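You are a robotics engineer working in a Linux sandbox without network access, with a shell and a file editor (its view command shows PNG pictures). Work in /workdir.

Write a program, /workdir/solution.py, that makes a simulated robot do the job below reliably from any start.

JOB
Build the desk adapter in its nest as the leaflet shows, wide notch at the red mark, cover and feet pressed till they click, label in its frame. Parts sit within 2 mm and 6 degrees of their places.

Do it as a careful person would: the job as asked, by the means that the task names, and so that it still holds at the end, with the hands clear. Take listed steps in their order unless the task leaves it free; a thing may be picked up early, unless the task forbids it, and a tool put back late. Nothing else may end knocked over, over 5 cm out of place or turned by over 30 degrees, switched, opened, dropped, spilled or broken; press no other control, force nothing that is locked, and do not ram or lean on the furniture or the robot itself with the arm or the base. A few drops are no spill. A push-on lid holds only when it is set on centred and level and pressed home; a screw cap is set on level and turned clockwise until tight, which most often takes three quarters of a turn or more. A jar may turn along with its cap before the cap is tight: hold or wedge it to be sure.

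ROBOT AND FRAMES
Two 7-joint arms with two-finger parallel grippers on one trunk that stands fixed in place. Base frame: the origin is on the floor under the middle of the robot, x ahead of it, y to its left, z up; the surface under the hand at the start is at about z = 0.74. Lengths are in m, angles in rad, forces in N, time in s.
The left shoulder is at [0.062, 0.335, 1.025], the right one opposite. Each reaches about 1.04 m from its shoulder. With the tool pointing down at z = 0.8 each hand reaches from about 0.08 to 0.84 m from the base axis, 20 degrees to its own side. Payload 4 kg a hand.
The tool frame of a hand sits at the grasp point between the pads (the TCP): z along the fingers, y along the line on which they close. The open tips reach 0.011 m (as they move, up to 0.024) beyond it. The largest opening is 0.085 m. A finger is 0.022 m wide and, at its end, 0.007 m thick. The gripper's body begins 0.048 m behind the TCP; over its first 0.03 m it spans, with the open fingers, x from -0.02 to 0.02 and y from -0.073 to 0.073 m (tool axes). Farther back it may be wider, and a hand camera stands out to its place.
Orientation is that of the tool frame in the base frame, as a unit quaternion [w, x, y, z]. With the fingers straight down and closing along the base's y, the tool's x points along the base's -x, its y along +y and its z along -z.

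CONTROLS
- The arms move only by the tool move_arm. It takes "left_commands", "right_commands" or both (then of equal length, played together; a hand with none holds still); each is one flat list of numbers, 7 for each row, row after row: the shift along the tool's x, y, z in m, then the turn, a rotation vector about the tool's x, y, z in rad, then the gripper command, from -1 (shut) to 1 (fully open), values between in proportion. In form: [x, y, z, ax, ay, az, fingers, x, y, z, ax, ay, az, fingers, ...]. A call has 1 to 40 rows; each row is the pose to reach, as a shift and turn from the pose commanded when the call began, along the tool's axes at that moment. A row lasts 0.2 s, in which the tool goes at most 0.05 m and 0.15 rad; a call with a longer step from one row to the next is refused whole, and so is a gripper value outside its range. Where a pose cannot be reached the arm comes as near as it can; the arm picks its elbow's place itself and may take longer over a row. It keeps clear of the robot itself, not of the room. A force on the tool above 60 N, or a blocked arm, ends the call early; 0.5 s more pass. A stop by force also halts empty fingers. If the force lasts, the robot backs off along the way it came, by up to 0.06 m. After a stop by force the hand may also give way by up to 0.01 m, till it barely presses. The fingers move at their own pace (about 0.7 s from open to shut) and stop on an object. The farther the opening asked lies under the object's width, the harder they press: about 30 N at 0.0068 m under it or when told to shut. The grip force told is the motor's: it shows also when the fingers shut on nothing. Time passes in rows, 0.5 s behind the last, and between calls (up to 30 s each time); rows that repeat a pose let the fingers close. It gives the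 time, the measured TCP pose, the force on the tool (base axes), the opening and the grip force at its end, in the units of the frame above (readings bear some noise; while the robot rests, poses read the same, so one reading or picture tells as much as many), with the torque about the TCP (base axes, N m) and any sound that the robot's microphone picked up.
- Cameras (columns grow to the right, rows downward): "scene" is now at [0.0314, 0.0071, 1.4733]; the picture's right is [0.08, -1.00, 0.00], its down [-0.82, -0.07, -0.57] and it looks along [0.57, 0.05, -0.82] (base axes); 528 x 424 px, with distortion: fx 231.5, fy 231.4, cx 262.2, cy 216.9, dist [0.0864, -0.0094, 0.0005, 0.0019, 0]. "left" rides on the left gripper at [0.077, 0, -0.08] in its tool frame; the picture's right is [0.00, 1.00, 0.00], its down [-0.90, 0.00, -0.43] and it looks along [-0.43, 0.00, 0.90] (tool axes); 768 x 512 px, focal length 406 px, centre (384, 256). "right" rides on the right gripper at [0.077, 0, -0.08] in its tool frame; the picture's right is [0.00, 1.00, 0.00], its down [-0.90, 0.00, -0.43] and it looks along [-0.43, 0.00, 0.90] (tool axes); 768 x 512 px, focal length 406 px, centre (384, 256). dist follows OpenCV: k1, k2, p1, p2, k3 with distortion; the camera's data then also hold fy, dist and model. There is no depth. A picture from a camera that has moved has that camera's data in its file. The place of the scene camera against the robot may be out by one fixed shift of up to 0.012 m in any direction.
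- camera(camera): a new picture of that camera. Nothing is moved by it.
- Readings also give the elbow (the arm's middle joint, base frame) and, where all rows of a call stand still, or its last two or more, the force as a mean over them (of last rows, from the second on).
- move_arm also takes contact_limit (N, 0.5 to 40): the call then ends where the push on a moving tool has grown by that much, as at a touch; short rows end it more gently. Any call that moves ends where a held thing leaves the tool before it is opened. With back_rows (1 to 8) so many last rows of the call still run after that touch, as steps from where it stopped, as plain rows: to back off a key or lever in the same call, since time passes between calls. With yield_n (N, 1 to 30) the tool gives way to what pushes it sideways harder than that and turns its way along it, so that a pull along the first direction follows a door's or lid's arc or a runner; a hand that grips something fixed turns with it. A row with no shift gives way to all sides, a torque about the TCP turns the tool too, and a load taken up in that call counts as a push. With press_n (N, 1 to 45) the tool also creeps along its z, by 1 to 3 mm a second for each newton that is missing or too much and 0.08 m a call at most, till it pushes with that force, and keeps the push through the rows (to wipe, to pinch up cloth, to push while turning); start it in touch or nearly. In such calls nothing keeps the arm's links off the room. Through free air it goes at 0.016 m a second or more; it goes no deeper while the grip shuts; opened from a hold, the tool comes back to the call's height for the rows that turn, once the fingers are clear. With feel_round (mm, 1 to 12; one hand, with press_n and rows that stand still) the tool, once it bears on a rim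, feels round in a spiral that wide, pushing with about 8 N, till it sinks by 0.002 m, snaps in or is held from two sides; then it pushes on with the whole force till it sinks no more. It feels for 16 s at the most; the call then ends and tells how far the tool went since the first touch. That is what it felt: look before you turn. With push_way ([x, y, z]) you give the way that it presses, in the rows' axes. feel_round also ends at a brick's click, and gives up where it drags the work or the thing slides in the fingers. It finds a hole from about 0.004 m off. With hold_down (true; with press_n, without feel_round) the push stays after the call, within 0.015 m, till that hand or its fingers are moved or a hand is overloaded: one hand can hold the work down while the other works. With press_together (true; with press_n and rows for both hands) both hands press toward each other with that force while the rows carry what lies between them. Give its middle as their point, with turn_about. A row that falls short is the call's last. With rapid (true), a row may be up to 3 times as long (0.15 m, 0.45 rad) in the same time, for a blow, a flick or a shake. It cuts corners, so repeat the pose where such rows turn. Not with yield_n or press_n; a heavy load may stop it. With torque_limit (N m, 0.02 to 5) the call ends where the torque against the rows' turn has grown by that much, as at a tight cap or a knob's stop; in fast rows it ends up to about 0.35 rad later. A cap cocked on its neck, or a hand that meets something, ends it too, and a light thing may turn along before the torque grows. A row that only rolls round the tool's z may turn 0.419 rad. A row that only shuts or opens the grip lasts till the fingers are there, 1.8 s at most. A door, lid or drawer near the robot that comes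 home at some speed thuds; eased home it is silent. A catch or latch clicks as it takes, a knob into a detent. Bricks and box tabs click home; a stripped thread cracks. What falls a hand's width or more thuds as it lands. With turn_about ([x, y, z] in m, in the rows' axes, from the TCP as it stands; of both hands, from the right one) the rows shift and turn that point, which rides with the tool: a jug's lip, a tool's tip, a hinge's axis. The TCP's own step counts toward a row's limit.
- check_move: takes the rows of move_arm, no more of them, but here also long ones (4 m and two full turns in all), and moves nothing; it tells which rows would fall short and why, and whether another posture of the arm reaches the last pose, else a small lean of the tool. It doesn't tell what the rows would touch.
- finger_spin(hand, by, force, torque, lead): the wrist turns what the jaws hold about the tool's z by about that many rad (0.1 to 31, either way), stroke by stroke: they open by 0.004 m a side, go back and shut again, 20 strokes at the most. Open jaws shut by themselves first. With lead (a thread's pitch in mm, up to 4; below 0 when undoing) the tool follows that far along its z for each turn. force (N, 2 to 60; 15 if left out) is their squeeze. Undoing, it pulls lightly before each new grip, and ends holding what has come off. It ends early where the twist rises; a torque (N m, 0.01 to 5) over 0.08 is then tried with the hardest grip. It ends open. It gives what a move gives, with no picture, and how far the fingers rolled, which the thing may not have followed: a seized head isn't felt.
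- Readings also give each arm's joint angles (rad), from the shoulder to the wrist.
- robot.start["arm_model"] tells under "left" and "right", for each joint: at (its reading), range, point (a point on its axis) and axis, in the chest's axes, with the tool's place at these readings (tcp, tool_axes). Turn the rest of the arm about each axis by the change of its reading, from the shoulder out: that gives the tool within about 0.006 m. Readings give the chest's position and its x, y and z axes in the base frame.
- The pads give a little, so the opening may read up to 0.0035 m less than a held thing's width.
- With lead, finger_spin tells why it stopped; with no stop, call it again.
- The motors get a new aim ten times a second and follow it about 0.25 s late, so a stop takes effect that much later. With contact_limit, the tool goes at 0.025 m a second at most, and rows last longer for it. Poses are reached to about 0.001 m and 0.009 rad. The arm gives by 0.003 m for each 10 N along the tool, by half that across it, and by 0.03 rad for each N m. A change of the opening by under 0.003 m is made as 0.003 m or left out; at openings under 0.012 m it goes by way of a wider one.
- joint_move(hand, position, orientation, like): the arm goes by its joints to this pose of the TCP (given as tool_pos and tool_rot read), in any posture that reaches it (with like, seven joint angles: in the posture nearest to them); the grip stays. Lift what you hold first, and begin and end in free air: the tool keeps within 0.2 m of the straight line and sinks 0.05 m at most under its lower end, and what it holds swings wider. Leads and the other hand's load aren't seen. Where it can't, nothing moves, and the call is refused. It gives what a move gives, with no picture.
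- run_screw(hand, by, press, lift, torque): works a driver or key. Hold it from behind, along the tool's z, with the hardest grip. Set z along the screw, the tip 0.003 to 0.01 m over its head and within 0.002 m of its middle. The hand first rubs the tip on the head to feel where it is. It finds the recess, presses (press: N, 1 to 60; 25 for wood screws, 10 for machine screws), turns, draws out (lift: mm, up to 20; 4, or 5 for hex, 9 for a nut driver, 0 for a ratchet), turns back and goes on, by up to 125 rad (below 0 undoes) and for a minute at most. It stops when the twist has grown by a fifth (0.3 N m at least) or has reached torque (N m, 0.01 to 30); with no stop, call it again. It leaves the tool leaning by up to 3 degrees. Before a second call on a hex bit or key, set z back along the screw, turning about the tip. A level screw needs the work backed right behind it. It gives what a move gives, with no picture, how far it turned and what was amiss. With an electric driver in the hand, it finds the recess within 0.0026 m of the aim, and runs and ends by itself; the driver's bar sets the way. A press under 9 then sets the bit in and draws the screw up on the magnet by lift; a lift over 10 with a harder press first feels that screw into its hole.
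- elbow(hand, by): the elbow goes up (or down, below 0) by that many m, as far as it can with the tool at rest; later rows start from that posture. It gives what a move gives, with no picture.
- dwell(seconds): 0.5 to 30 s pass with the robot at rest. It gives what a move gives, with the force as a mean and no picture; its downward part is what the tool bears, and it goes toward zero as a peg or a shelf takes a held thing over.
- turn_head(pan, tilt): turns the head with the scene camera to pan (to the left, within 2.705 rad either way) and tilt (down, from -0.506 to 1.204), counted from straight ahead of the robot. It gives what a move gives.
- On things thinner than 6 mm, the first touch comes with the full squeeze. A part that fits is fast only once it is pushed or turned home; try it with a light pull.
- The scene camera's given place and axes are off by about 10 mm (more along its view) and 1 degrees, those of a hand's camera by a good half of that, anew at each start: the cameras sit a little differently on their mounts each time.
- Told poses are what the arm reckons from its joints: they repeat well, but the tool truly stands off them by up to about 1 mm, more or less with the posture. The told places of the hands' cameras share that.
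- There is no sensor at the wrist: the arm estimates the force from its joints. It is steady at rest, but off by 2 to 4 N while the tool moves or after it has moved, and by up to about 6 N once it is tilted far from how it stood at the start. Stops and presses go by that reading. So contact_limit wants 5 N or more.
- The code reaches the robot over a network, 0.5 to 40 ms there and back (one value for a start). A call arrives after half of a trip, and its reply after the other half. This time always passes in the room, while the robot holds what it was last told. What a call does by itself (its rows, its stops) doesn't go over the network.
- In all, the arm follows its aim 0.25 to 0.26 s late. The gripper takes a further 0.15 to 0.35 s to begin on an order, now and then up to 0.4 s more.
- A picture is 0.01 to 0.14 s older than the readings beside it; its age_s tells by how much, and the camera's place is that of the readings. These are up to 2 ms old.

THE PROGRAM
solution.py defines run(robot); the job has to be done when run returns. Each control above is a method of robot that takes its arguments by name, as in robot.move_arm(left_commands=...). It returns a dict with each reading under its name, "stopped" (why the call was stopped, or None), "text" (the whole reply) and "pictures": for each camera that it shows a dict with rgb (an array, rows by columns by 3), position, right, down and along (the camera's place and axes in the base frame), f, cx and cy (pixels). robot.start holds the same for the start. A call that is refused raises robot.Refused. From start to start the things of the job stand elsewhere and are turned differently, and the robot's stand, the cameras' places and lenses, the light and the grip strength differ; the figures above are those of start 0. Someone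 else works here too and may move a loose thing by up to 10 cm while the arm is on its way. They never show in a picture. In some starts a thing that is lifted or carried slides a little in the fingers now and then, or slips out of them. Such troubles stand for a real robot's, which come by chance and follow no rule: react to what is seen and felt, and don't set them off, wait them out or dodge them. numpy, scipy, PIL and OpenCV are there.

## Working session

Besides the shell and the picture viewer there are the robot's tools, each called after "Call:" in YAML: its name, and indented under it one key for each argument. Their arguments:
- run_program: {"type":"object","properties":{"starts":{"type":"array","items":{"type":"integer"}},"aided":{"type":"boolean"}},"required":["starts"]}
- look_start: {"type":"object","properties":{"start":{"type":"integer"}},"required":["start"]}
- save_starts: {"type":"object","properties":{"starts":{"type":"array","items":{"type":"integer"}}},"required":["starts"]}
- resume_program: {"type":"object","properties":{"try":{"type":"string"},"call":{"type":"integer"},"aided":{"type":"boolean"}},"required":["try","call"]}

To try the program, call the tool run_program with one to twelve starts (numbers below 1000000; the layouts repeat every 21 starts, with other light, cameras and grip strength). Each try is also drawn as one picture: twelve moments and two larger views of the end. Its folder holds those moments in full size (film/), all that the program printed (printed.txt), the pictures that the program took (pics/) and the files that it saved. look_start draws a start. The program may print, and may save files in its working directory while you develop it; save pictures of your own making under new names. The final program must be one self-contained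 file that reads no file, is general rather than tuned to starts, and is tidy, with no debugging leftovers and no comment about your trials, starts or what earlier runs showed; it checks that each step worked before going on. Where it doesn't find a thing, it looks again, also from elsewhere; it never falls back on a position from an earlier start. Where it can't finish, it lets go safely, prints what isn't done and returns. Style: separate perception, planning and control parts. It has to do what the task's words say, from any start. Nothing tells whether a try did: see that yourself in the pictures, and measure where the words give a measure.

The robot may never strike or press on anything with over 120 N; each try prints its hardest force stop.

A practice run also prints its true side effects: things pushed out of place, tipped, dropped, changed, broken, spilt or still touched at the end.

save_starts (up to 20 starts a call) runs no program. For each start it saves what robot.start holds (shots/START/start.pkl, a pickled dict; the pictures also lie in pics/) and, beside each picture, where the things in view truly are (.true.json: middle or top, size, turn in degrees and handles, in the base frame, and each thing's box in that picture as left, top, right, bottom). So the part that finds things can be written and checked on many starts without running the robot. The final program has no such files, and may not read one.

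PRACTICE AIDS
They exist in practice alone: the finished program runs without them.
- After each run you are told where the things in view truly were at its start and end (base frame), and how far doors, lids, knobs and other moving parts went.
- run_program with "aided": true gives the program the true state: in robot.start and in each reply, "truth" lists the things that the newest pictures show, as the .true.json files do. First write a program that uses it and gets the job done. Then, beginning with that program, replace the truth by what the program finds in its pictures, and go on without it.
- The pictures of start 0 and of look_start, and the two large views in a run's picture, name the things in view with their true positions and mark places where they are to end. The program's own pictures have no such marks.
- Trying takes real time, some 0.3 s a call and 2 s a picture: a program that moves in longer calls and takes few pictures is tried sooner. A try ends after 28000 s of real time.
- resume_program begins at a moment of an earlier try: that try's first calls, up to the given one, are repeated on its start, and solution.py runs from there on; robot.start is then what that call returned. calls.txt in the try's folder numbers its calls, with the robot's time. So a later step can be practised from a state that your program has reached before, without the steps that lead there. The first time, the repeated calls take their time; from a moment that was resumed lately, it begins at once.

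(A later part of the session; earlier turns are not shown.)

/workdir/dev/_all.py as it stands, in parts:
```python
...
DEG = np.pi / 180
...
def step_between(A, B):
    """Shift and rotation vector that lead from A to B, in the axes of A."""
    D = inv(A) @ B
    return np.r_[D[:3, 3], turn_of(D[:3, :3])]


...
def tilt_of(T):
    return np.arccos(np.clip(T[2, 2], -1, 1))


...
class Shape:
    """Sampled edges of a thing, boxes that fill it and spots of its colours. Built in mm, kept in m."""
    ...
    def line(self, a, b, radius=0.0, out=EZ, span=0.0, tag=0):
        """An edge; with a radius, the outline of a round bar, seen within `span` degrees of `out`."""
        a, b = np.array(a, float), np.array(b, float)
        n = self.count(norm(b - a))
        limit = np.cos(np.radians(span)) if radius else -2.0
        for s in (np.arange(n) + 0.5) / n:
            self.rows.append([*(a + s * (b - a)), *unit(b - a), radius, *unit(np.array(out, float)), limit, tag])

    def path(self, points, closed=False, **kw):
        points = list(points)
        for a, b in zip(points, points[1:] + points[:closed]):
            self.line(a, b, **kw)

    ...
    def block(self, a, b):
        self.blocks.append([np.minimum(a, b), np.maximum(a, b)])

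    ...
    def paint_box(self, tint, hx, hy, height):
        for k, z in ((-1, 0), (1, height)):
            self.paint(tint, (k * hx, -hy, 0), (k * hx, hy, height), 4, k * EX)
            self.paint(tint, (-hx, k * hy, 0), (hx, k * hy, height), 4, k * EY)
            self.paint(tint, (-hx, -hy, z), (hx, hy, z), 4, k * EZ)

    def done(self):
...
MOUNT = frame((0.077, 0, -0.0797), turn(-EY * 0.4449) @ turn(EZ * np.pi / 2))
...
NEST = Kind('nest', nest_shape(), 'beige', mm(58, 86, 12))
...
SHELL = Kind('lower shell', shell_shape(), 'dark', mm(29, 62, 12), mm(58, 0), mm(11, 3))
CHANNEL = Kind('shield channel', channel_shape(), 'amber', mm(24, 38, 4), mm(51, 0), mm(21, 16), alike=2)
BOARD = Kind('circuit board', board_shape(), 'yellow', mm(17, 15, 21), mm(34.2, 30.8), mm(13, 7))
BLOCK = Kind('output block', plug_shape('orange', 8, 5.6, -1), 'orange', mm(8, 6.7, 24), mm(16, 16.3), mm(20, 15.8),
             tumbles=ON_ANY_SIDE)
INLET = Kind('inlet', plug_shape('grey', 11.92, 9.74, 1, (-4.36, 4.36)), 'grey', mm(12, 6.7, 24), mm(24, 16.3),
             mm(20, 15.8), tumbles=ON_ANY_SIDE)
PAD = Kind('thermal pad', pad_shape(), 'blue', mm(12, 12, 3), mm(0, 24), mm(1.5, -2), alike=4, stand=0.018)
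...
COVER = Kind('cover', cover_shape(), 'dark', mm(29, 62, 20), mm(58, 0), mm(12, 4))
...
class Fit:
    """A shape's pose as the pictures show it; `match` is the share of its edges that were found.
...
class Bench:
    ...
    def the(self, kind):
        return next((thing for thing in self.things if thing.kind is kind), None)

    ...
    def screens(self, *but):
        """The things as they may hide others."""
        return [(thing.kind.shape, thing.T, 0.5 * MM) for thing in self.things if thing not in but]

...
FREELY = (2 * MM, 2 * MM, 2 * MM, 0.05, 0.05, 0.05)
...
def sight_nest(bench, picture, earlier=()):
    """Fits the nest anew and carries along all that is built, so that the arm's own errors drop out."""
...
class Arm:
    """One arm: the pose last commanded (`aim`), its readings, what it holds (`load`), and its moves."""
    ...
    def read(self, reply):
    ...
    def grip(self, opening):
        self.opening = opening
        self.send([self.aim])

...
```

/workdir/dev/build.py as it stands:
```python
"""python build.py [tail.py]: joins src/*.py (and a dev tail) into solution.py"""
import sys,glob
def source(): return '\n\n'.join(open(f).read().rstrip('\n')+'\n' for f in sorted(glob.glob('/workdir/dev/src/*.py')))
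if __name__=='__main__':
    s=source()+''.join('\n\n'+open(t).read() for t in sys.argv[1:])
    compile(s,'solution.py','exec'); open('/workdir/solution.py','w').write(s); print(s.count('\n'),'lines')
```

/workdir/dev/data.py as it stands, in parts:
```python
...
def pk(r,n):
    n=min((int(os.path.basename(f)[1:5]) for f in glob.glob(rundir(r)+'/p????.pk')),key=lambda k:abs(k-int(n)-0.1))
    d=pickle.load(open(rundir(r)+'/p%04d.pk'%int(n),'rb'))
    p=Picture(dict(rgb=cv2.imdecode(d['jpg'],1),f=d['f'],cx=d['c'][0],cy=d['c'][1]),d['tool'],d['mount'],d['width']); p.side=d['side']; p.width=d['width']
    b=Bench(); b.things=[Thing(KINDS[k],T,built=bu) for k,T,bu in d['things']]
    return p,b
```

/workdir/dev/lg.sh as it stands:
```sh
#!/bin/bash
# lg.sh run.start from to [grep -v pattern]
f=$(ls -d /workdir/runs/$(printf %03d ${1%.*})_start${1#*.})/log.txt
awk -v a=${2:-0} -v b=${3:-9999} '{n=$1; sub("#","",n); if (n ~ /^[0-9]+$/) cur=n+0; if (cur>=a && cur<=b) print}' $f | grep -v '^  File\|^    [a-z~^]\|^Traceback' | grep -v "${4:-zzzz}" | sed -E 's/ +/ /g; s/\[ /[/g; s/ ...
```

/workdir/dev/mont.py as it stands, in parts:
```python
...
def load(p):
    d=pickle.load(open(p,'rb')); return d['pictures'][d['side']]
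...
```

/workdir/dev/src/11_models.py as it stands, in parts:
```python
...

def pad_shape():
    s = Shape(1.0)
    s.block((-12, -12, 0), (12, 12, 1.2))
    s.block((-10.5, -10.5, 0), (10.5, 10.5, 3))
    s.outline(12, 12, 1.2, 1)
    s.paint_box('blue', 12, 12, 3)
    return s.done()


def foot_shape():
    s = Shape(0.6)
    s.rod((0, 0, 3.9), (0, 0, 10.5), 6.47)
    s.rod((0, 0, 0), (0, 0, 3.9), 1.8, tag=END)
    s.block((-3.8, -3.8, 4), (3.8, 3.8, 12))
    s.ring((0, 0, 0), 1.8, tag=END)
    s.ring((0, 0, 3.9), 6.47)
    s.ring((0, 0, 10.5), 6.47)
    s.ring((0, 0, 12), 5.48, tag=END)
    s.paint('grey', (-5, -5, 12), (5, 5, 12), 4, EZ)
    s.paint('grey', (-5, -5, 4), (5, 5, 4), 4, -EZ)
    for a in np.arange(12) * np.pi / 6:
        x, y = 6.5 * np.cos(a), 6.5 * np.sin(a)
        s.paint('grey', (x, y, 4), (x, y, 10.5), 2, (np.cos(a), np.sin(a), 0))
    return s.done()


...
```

View /workdir/dev/v.png

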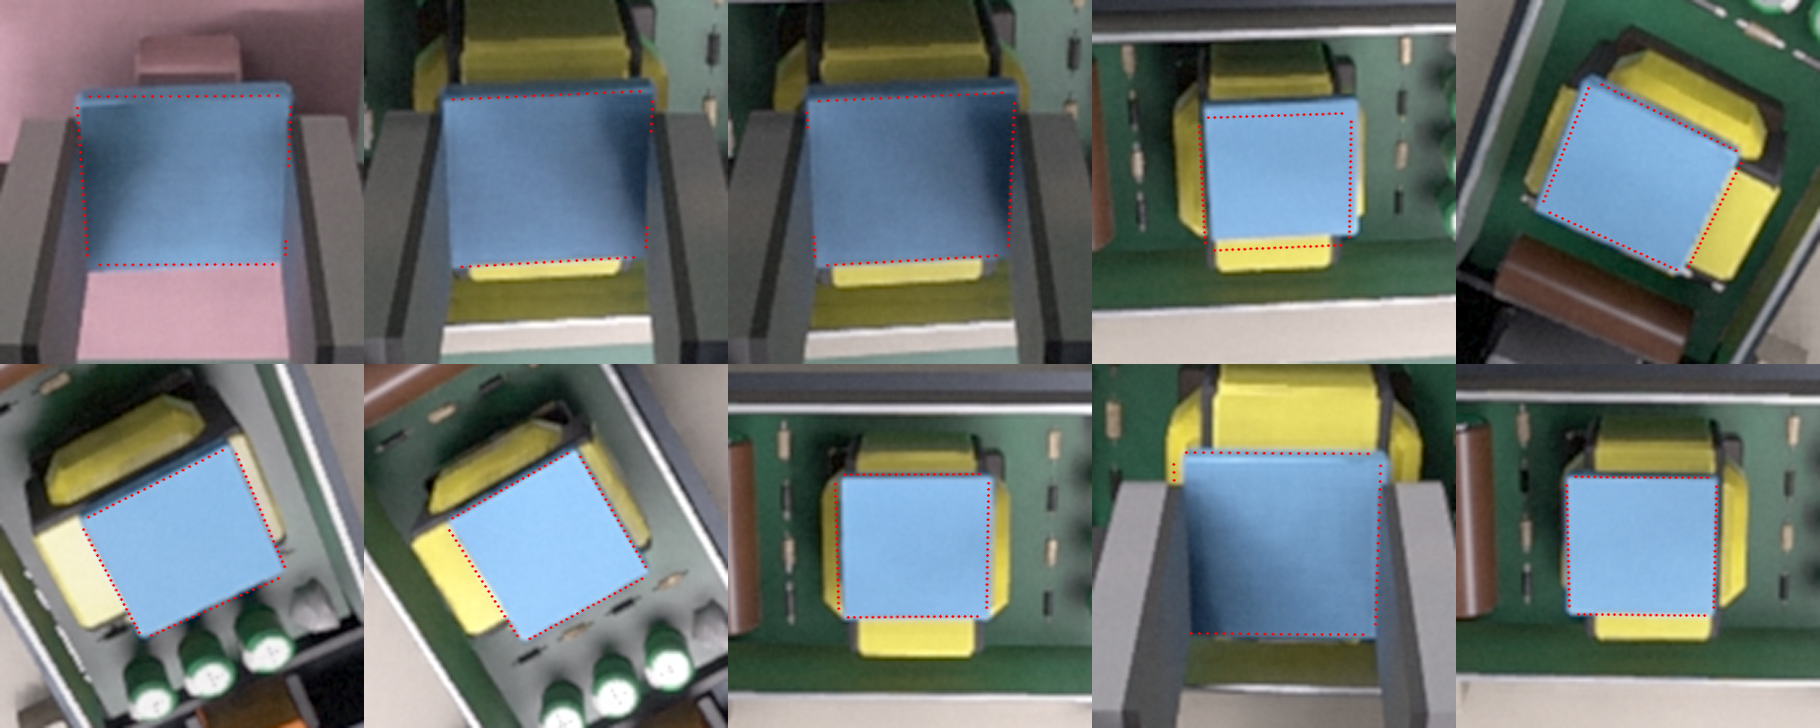

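```bash
cd /workdir/dev; cat > t9.py <<'E'
from cal import *
np.set_printoptions(precision=2,suppress=True)
def multi(run,ns,kinds):
    P=[pk(run,n) for n in ns]; b=P[-1][1]; pics=[]
    for p,_ in P: sight_nest(b,p,pics); pics.append(p)
    N=b.the(NEST).T
    for k in kinds:
        t=b.the(k); f=Fit(k.shape,t.T,pics,FREELY,(8,5,3,2,2),b.screens(t)); t.T=f.T
        s=step_between(N,f.T); print(run,k.name,s[:3]*1e3,s[3:]/DEG,'m%.2f'%f.match,f.spread[:3]*1e3)
multi('17.2',[142,144,146,148],[SHELL,CHANNEL,BOARD,PAD,BLOCK,INLET])
multi('17.0',[259,261,263,285,287,289],[COVER])
multi('17.1',[92,94,96,98],[SHELL,CHANNEL,BOARD])
multi('17.1',[135,138,141,143],[SHELL,CHANNEL,BOARD])
E
python t9.py; grep -m3 -i "pad\|board" tab.txt; python - <<'E'
import json
for t in json.load(open('/workdir/shots/0/pics/000_scene.true.json'))['things']:
    if any(k in t['name'] for k in('pad','board','foot','label','cover')): print({k:v for k,v in t.items() if k!='box'})
E
```

```text
17.2 lower shell [ 0.46  0.54 11.47] [ 0.01 -0.16 -0.09] m0.72 [0.01 0.02 0.03]
17.2 shield channel [ 0.52  0.83 14.66] [-0.14 -1.1  -0.07] m0.78 [0.05 0.03 0.04]
17.2 circuit board [ 0.54  1.16 18.94] [ 0.23 -0.05 -0.05] m0.68 [0.02 0.01 0.03]
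17.2 thermal pad [ 2.95 -0.52 41.44] [ 1.02 -1.36  0.37] m0.87 [0.02 0.02 0.05]
17.2 output block [  0.35 -51.19  15.23] [-0.26  0.03 -0.6 ] m0.76 [0.07 0.08 0.04]
17.2 inlet [ 0.61 52.21 15.15] [-0.25  0.53 -0.13] m0.73 [0.06 0.07 0.04]
17.0 cover [ 0.06 -0.34 29.81] [-0.51  0.11 -0.19] m0.66 [0.01 0.01 0.01]
17.1 lower shell [ 0.6  -0.57 11.69] [-0.1   0.02 -0.02] m0.79 [0.01 0.01 0.02]
17.1 shield channel [ 1.13 -0.4  15.  ] [-0.08 -0.05 -0.01] m0.68 [0.04 0.02 0.03]
17.1 circuit board [ 1.63 -0.39 18.81] [ 0.94  0.38 -0.02] m0.73 [0.01 0.02 0.03]
17.1 lower shell [ 0.6   2.68 11.83] [-0.04  0.07 -0.02] m0.58 [0.01 0.02 0.02]
17.1 shield channel [ 0.85 -0.04 15.  ] [-0.14  0.62 -0.06] m0.77 [0.03 0.02 0.03]
17.1 circuit board [ 1.61 -0.31 18.72] [ 0.73  0.24 -0.09] m0.75 [0.01 0.02 0.02]
    finished circuit board [0.403, -0.001, 0.75] [0.047, 0.084, 0.021] 62.0 0
    blue thermal pad [0.706, 0.192, 0.759] [0.024, 0.024, 0.003] -88.0 0
    finished circuit board [0.611, -0.233, 0.75] [0.047, 0.084, 0.021] -53.0 0
{'name': 'finished circuit board', 'centre': [0.403, -0.001, 0.75], 'size': [0.047, 0.084, 0.021], 'yaw': 62.0, 'tilt': 0, 'foot_top_z': [0.74, 0.761]}
{'name': 'blue thermal pad', 'centre': [0.706, 0.192, 0.759], 'size': [0.024, 0.024, 0.003], 'yaw': -88.0, 'tilt': 0, 'foot_top_z': [0.758, 0.761]}
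{'name': 'rating label', 'centre': [0.529, 0.361, 0.816], 'size': [0.034, 0.056, 0.0], 'yaw': -88.0, 'tilt': 0, 'foot_top_z': [0.815, 0.816]}
{'name': 'desk adapter cover', 'centre': [0.416, 0.137, 0.75], 'size': [0.058, 0.124, 0.02], 'yaw': 26.0, 'tilt': 0, 'foot_top_z': [0.74, 0.76]}
{'name': 'rubber foot', 'centre': [0.584, 0.256, 0.746], 'size': [0.013, 0.013, 0.012], 'yaw': -26.0, 'tilt': 0, 'foot_top_z': [0.74, 0.752]}
{'name': 'rubber foot', 'centre': [0.602, -0.015, 0.746], 'size': [0.013, 0.013, 0.012], 'yaw': 26.0, 'tilt': 0, 'foot_top_z': [0.74, 0.752]}
{'name': 'rubber foot', 'centre': [0.503, 0.225, 0.746], 'size': [0.013, 0.013, 0.012], 'yaw': -3.0, 'tilt': 0, 'foot_top_z': [0.74, 0.752]}
{'name': 'rubber foot', 'centre': [0.721, 0.37, 0.746], 'size': [0.013, 0.013, 0.012], 'yaw': -37.0, 'tilt': 0, 'foot_top_z': [0.74, 0.752]}
{'name': 'label feeder', 'centre': [0.584, 0.362, 0.777], 'size': [0.12, 0.118, 0.075], 'yaw': -88.0, 'tilt': 0, 'foot_top_z': [0.74, 0.815]}
```

```bash
cd /workdir/dev; ./lg.sh 17.2 355 392 'miss' | cut -c1-170; grep -h -B0 -A30 "STEP 5" ../runs/017_start{14,10}/log.txt | grep "inspect\|miss\|held" | cut -c1-170; cat > x1.py <<'E'
def run(robot):
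    print(robot.start['text'])
E
python build.py x1.py
```

```text
 355 554 set_in True click True
 357 555 inspect True [-0.3 1.5 1.3 -0.0 0. -0.] m0.7 free [-0.3 2.1 2.7 -0.8 -0.0 1.0] m0.7 tint 1.00/16
 357 555 === STEP 11 rubber foot
 362 569 close True foot [746.2 111.7 741.4] y-164 t42 s0.8 m0.10
 362 569 plan ('left', 'final', 'lean 22/-20 roll -0 head 0 open 16')
 366 576 probe True F [0.3 0.4 -0.2] end [0.5 1.3 0.3]
 370 580 pick False w 12.5 foot [747.3 112. 741.4] y-164 t42 s0.8 m0.10
 375 593 close True foot [749.3 113.1 741.1] y-101 t42 s0.8 m0.19
 375 593 plan ('left', 'final', 'lean 22/-20 roll -0 head 0 open 16')
 379 601 probe True F [-1.1 0.1 1.2] end [-0.1 1.1 -0.6]
 381 603 held m0.5 [-0.3 -0.0 0.4 -0.0 0.1 0.0] marks 88
 382 604 pick True w 12.5 foot [749.9 112.7 756.1] y-101 t42 s0.8 m0.19
 387 610 probe True F [-1.7 -0.2 8.] end [1.1 -0.0 3.6]
 #389 {'press_n': 25} heard: snap
 391 616 set_in True click True
 153   256  held m0.76 [-0.31  0.    0.14  0.97  0.11  0.01] marks 44
 156   262  miss [-0.   -0.14 17.    0.08  0.22 -0.27] lag [-0.13  0.07  0.49] k0.84
 158   264  miss [ 0.18 -0.25  8.69  0.07 -0.3  -0.24] lag [0.39 0.44 0.54] k0.93
 160   266  miss [-0.45  0.05  0.14  0.11  0.24  0.13] lag [-0.14 -0.29 -1.67] k0.95
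 164   270 inspect True [ 0.01 -0.04  0.02 -0.01 -0.01  0.31] m0.93 free [ 0.52 -0.03  1.03 -1.47 -1.21  0.64] m0.97 tint 1.00/16
 174   288  held m0.85 [-0.1   0.03  0.32 -0.03  0.05  0.12] marks 102
 178   296  miss [ 0.47 -0.24 36.98 -0.14  0.04  0.17] lag [0.18 0.34 0.75] k0.93
 180   297  miss [-0.32 -0.12 29.56 -0.06  0.01 -0.25] lag [0.24 0.08 0.64] k0.93
 182   302  miss [-0.33  0.55  0.35 -0.14  0.12 -0.25] lag [-0.04 -0.12 -1.49] k0.70
 186   306 inspect True [-0.47  0.83  0.22 -0.01  0.04 -0.2 ] m0.93 free [-0.36  0.83  0.62 -0.03  0.22 -0.2 ] m0.96 tint 1.00/16
 198   325  held m0.87 [ 0.07 -0.01 -0.29  0.17  0.15  0.08] marks 228
 120   200  held m0.74 [-0.7  -0.19  0.13  1.69  0.08  0.02] marks 40
 123   205  miss [-0.67  0.83 18.25  0.05  0.3  -0.07] lag [ 0.62  0.73 -0.02] k0.85
 125   206  miss [ 0.41  0.08  9.16  0.01 -0.25 -0.07] lag [ 0.64  0.54 -0.26] k0.88
 127   208  miss [-0.32  0.21  0.49  0.15 -0.2  -0.12] lag [ 0.09  0.38 -2.57] k0.88
 131   213 inspect True [ 0.04 -0.57  0.04 -0.    0.   -0.33] m0.97 free [ 0.4  -0.55  0.8  -0.39 -0.44 -0.23] m0.98 tint 1.00/16
 140   227  held m0.86 [-0.25  0.01  0.29 -0.06 -0.58  0.01] marks 102
 143   234  miss [ 0.88 -0.47 35.5   0.12  0.23 -0.16] lag [-0.3   0.34  0.55] k0.79
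 145   236  miss [-0.   -0.39 29.3  -0.   -0.34 -0.05] lag [ 0.26 -0.01  0.65] k0.80
 147   240  miss [ 0.06  0.32  0.53  0.01  0.32 -0.17] lag [-0.24  0.24 -1.57] k0.70
 151   245 inspect True [-0.32  0.57  0.17 -0.01  0.02 -0.05] m0.86 free [-1.13  0.33  1.3  -0.73  2.39 -0.01] m0.92 tint 1.00/16
 166   274  held m0.84 [-0.21  0.13 -0.38 -0.02  0.33  0.18] marks 203
2002 lines
```

Call:
resume_program:
  try: "017_start3"
  call: 83

```text
start 3: the program ran to its end; ended at 173 s after 0 calls; force stops 0; side effects: desk board is still touched; picture: runs/018_start3/film.png
truly, at the start (base frame, m): lower shell middle [0.794, -0.209, 0.749], turned -165.0 degrees; shield channel middle [0.785, 0.043, 0.752], turned -93.0 degrees; finished circuit board middle [0.494, -0.148, 0.75], turned -49.0 degrees; grey inlet middle [0.56, -0.244, 0.752], turned -147.0 degrees; orange output block middle [0.795, -0.063, 0.752], turned -53.0 degrees; blue thermal pad middle [0.664, 0.248, 0.759], turned -97.0 degrees; copper shield can middle [0.474, 0.045, 0.752], turned -161.0 degrees; rating label middle [0.47, 0.345, 0.816], turned -80.0 degrees; desk adapter cover middle [0.488, 0.196, 0.75], turned 174.0 degrees; rubber foot middle [0.528, 0.029, 0.746], turned 110.0 degrees; rubber foot middle [0.589, 0.007, 0.746], turned -43.0 degrees; rubber foot middle [0.563, 0.114, 0.746], turned 119.0 degrees; label feeder middle [0.524, 0.355, 0.777], turned -80.0 degrees; small parts holder middle [0.669, 0.293, 0.749], turned -97.0 degrees; mains inlet middle [0.582, 0.508, 0.758], turned -90.0 degrees
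truly, at the end (base frame, m): lower shell middle [0.661, 0.085, 0.761], turned -90.0 degrees; shield channel middle [0.661, 0.085, 0.767], turned -90.0 degrees; finished circuit board middle [0.494, -0.148, 0.767], turned -49.0 degrees; grey inlet middle [0.56, -0.244, 0.752], turned -147.0 degrees; blue thermal pad middle [0.664, 0.248, 0.759], turned -97.0 degrees; copper shield can middle [0.474, 0.045, 0.752], turned -161.0 degrees; rating label middle [0.47, 0.345, 0.816], turned -80.0 degrees; desk adapter cover middle [0.488, 0.196, 0.75], turned 174.0 degrees; rubber foot middle [0.528, 0.029, 0.746], turned 110.0 degrees; rubber foot middle [0.589, 0.007, 0.746], turned -43.0 degrees; rubber foot middle [0.563, 0.114, 0.746], turned 119.0 degrees
clock: 173.4
left_tool_pos: [0.4938, -0.1469, 0.787]
left_tool_rot: [-0.002, 0.91, -0.416, 0.003]
left_wrist_force: [-0.6, 1.0, 0.3]
left_ft_torque: [-0.19, -0.22, -0.19]
left_width: 0.0303
left_gripper_force: 20.5
left_joint angles: [0.482, 1.267, -1.075, 0.974, -2.103, -1.361, 2.676]
left_elbow: [0.4179, 0.153, 1.1561]
right_tool_pos: [0.3802, -0.4499, 0.9949]
right_tool_rot: [-0.001, 1.0, 0.001, 0.003]
right_wrist_force: [0.6, 1.3, 1.3]
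right_ft_torque: [-0.19, 0.27, -0.14]
right_width: 0.0853
right_gripper_force: 0.0
right_joint angles: [-1.241, 0.297, -1.096, 1.861, 0.284, 1.154, 0.049]
right_elbow: [0.0899, -0.444, 1.4289]
left joints allow a turn about the tool's z of: [0.349, -6.109]
chest position: [-0.0, -0.0001, 1.0247]
chest axes: [[1.0, 0.0, 0.0], [0.0, 1.0, 0.0], [0.0, 0.0, 1.0]]
head pan, tilt: [0.075, 0.876]
```

```bash
cd /workdir/dev; sed -n 119,130p ../runs/017_start0/calls.txt; ./lg.sh 17.0 121 137; cat > x1.py <<'E'
def run(robot):
    a=Arm.__new__(Arm); a.robot,a.side=robot,'left'; a.offset=np.zeros(3); a.load=None; a.clicked=False; a.mount=MOUNT
    class L: sense=1
    a.linkage=L; a.read(robot.start); a.aim=a.pose; print(a.pose[:3,3],a.width)
    robot.camera(camera='left')
    a.grip(0.017); print(a.pose[:3,3],a.width,a.force); robot.camera(camera='left')
E
python build.py x1.py
```

```text
119 202.8 s camera
120 204.7 s move_arm
121 204.7 s camera
122 206.1 s move_arm
123 206.1 s camera
124 207.8 s move_arm
125 208.7 s move_arm
126 210.0 s move_arm
127 211.1 s move_arm
128 212.8 s move_arm
129 214.2 s move_arm
130 214.2 s camera
 121 205 close True pad [705.7 192.3 758.1] y2 t0 s0.9 m1.00
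 121 205 plan ('left', 'final', 'lean 0/-0 roll -0 head -90 open 16')
 125 209 probe True F [0. -1.3 1.8] end [0.7 1.5 -1.0]
 128 213 pick False w 23.2 pad [704.9 192.1 758.1] y2 t0 s0.9 m1.00
 130 214 close True pad [705.7 193.9 758.1] y2 t0 s0.9 m1.00
 130 214 plan ('left', 'final', 'lean 0/-0 roll -0 head -90 open 16')
 134 218 probe True F [-2.4 -0.7 2.9] end [0.5 1.3 -1.6]
 136 220 held m0.9 [0.6 -0.0 -0.0 -3.5 0.0 -0.] marks 22
 137 221 pick True w 23.9 pad [706.7 193.4 772.5] y1 t3 s0.9 m1.00
2006 lines
```

Call:
resume_program:
  try: "017_start0"
  call: 125

```text
start 0: the program ran to its end; ended at 210 s after 3 calls; force stops 0; side effects: desk pad is still touched; picture: runs/019_start0/film.png
truly, at the start (base frame, m): lower shell middle [0.424, -0.122, 0.749], turned 119.0 degrees; shield channel middle [0.697, -0.167, 0.752], turned -123.0 degrees; finished circuit board middle [0.403, -0.001, 0.75], turned 62.0 degrees; grey inlet middle [0.737, 0.03, 0.752], turned 7.0 degrees; orange output block middle [0.737, -0.069, 0.752], turned 153.0 degrees; blue thermal pad middle [0.706, 0.192, 0.759], turned -88.0 degrees; copper shield can middle [0.538, -0.197, 0.752], turned 22.0 degrees; rating label middle [0.529, 0.361, 0.816], turned -88.0 degrees; desk adapter cover middle [0.416, 0.137, 0.75], turned 26.0 degrees; rubber foot middle [0.584, 0.256, 0.746], turned -26.0 degrees; rubber foot middle [0.602, -0.015, 0.746], turned 26.0 degrees; rubber foot middle [0.503, 0.225, 0.746], turned -3.0 degrees; rubber foot middle [0.721, 0.37, 0.746], turned -37.0 degrees; label feeder middle [0.584, 0.362, 0.777], turned -88.0 degrees; brown capacitor middle [0.596, 0.521, 0.764], turned -90.0 degrees; mains inlet middle [0.532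, 0.508, 0.758], turned -90.0 degrees
truly, at the end (base frame, m): lower shell middle [0.611, 0.086, 0.761], turned -90.0 degrees; shield channel middle [0.611, 0.086, 0.767], turned 90.0 degrees; finished circuit board middle [0.611, 0.086, 0.769], turned -90.0 degrees; grey inlet middle [0.665, 0.086, 0.767], turned -90.0 degrees; orange output block middle [0.557, 0.086, 0.767], turned -90.0 degrees; blue thermal pad middle [0.706, 0.193, 0.759], turned -88.0 degrees; copper shield can middle [0.538, -0.197, 0.752], turned 22.0 degrees; rating label middle [0.529, 0.361, 0.816], turned -88.0 degrees; desk adapter cover middle [0.416, 0.137, 0.75], turned 26.0 degrees; small parts holder middle [0.705, 0.237, 0.749], turned -88.0 degrees; leaflet middle [0.884, 0.203, 0.873], turned -86.0 degrees; label feeder middle [0.584, 0.362, 0.777], turned -88.0 degrees; yellow transformer middle [0.662, 0.515, 0.762], turned -90.0 degrees; brown capacitor middle [0.596, 0.521, 0.764], turned -90.0 degrees; mains inlet middle [0.532, 0.508, 0.758], turned -90.0 degrees; pink parts holder middle [0.6, 0.553, 0.745], turned -90.0 degrees
[0.7053 0.1924 0.7823] 0.0405
[0.7063 0.1918 0.7848] 0.0173 [-0.5 -2.5  3.7]
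```

```bash
cd /workdir/dev; ls ../runs/019_start0/pics; python - <<'E'
import cv2,glob,numpy as np
fs=sorted(glob.glob('/workdir/runs/019_start0/pics/*left.png'))
ims=[cv2.resize(cv2.imread(f)[230:470,264:504],None,fx=3,fy=3,interpolation=cv2.INTER_CUBIC) for f in fs[-2:]]
cv2.imwrite('v.png',np.hstack(ims))
E
```

```text
151_left.json
151_left.png
153_left.json
153_left.png
```

View /workdir/dev/v.png

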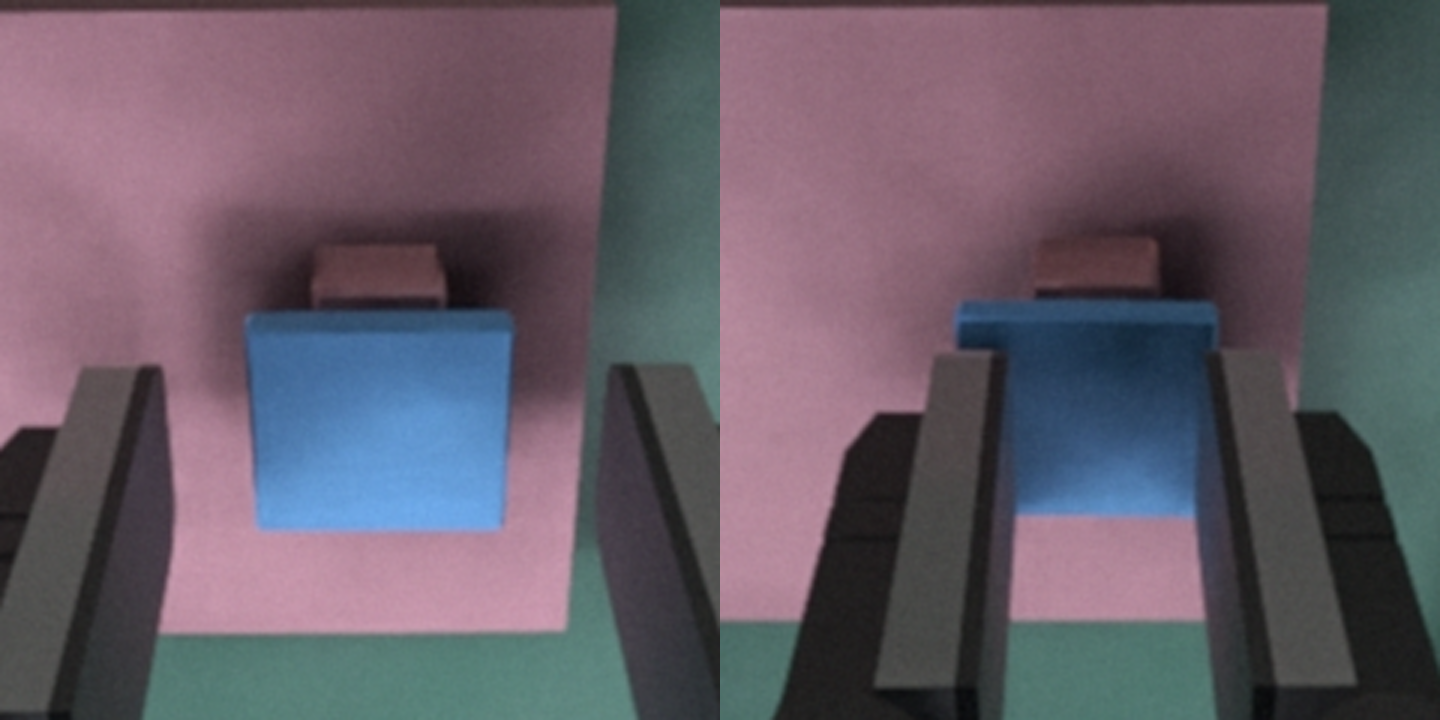

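```bash
cd /workdir/dev; python - <<'E'
p='src/11_models.py'; s=open(p).read()
a=s.index('def pad_shape'); b=s.index('def foot_shape')
s=s[:a]+'''def pad_shape():
    s = Shape(1.0)
    s.block((-11.5, -11.5, 0.3), (11.5, 11.5, 2.7))
    s.block((-10, -10, 0), (10, 10, 3))
    for k, (z, up) in itertools.product((1, -1), ((0.6, -1), (2.4, 1))):
        s.line((k * 11.4, -11, z), (k * 11.4, 11, z), 0.6, (k, 0, up), 45)
        s.line((-11, k * 11.4, z), (11, k * 11.4, z), 0.6, (0, k, up), 45)
    s.paint_box('blue', 12, 12, 3)
    return s.done()


'''+s[b:]
open(p,'w').write(s)
E
cat >> t9.py <<'E'
E
python - <<'E'
import sys; sys.path.insert(0,'/workdir/dev')
exec(open('/workdir/dev/t9.py').read().split("multi('17.2'")[0])
multi('17.2',[142,144,146,148],[BOARD,PAD])
for r,ns in (('17.0',[121,123]),('17.0',[130,132]),('17.2',[121,123]),('17.14',[147,149]),('17.10',[113,115])):
    P=[pk(r,n) for n in ns]; b=P[-1][1]; t=b.the(PAD); f=Fit(PAD.shape,t.T,[p for p,_ in P],FREELY,(8,5,3,2,2)); print(r,f.T[:3,3]*1e3,tilt_of(f.T)/DEG,f.match,f.spread[:3]*1e3)
for r,n in (('17.0',150),('17.2',211),('17.14',164),('17.10',131)):
    p,b=pk(r,n); sight_nest(b,p); t=b.the(PAD); f=Fit(PAD.shape,t.T,[p],(3e-3,3e-3,3e-3,.002,.002,.05),(8,5,3,2,2)); print(r,step_between(b.the(BOARD).T,f.T)[:3]*1e3,f.match)
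E
```

```text
17.2 circuit board [ 0.56  1.17 18.98] [ 0.27 -0.11 -0.08] m0.66 [0.02 0.02 0.03]
17.2 thermal pad [ 2.94 -0.57 39.76] [0.89 0.   0.37] m0.78 [0.03 0.02 0.05]
17.0 [705.5  192.27 757.24] 0.29982986489472724 0.8005938567726111 [0.12 0.03 0.25]
17.0 [706.02 193.72 758.08] 6.561465394887358 0.8377695112979876 [0.11 0.03 0.23]
17.2 [712.47 241.69 758.25] 6.307845998678745 0.8722273392953067 [0.09 0.04 0.2 ]
17.14 [682.86 227.88 759.49] 7.341503880752143 0.8177708400865953 [0.05 0.05 0.13]
17.10 [714.38  95.81 756.77] 5.642619768124971 0.953928165381194 [0.08 0.03 0.2 ]
17.0 [ 1.   -0.36 21.11] 0.9682775990594451
17.2 [ 1.19  0.34 21.6 ] 0.9436219935535529
17.14 [ 0.75 -0.01 20.84] 0.9612420139141904
17.10 [ 0.99 -0.52 21.31] 0.9609517417068882
```

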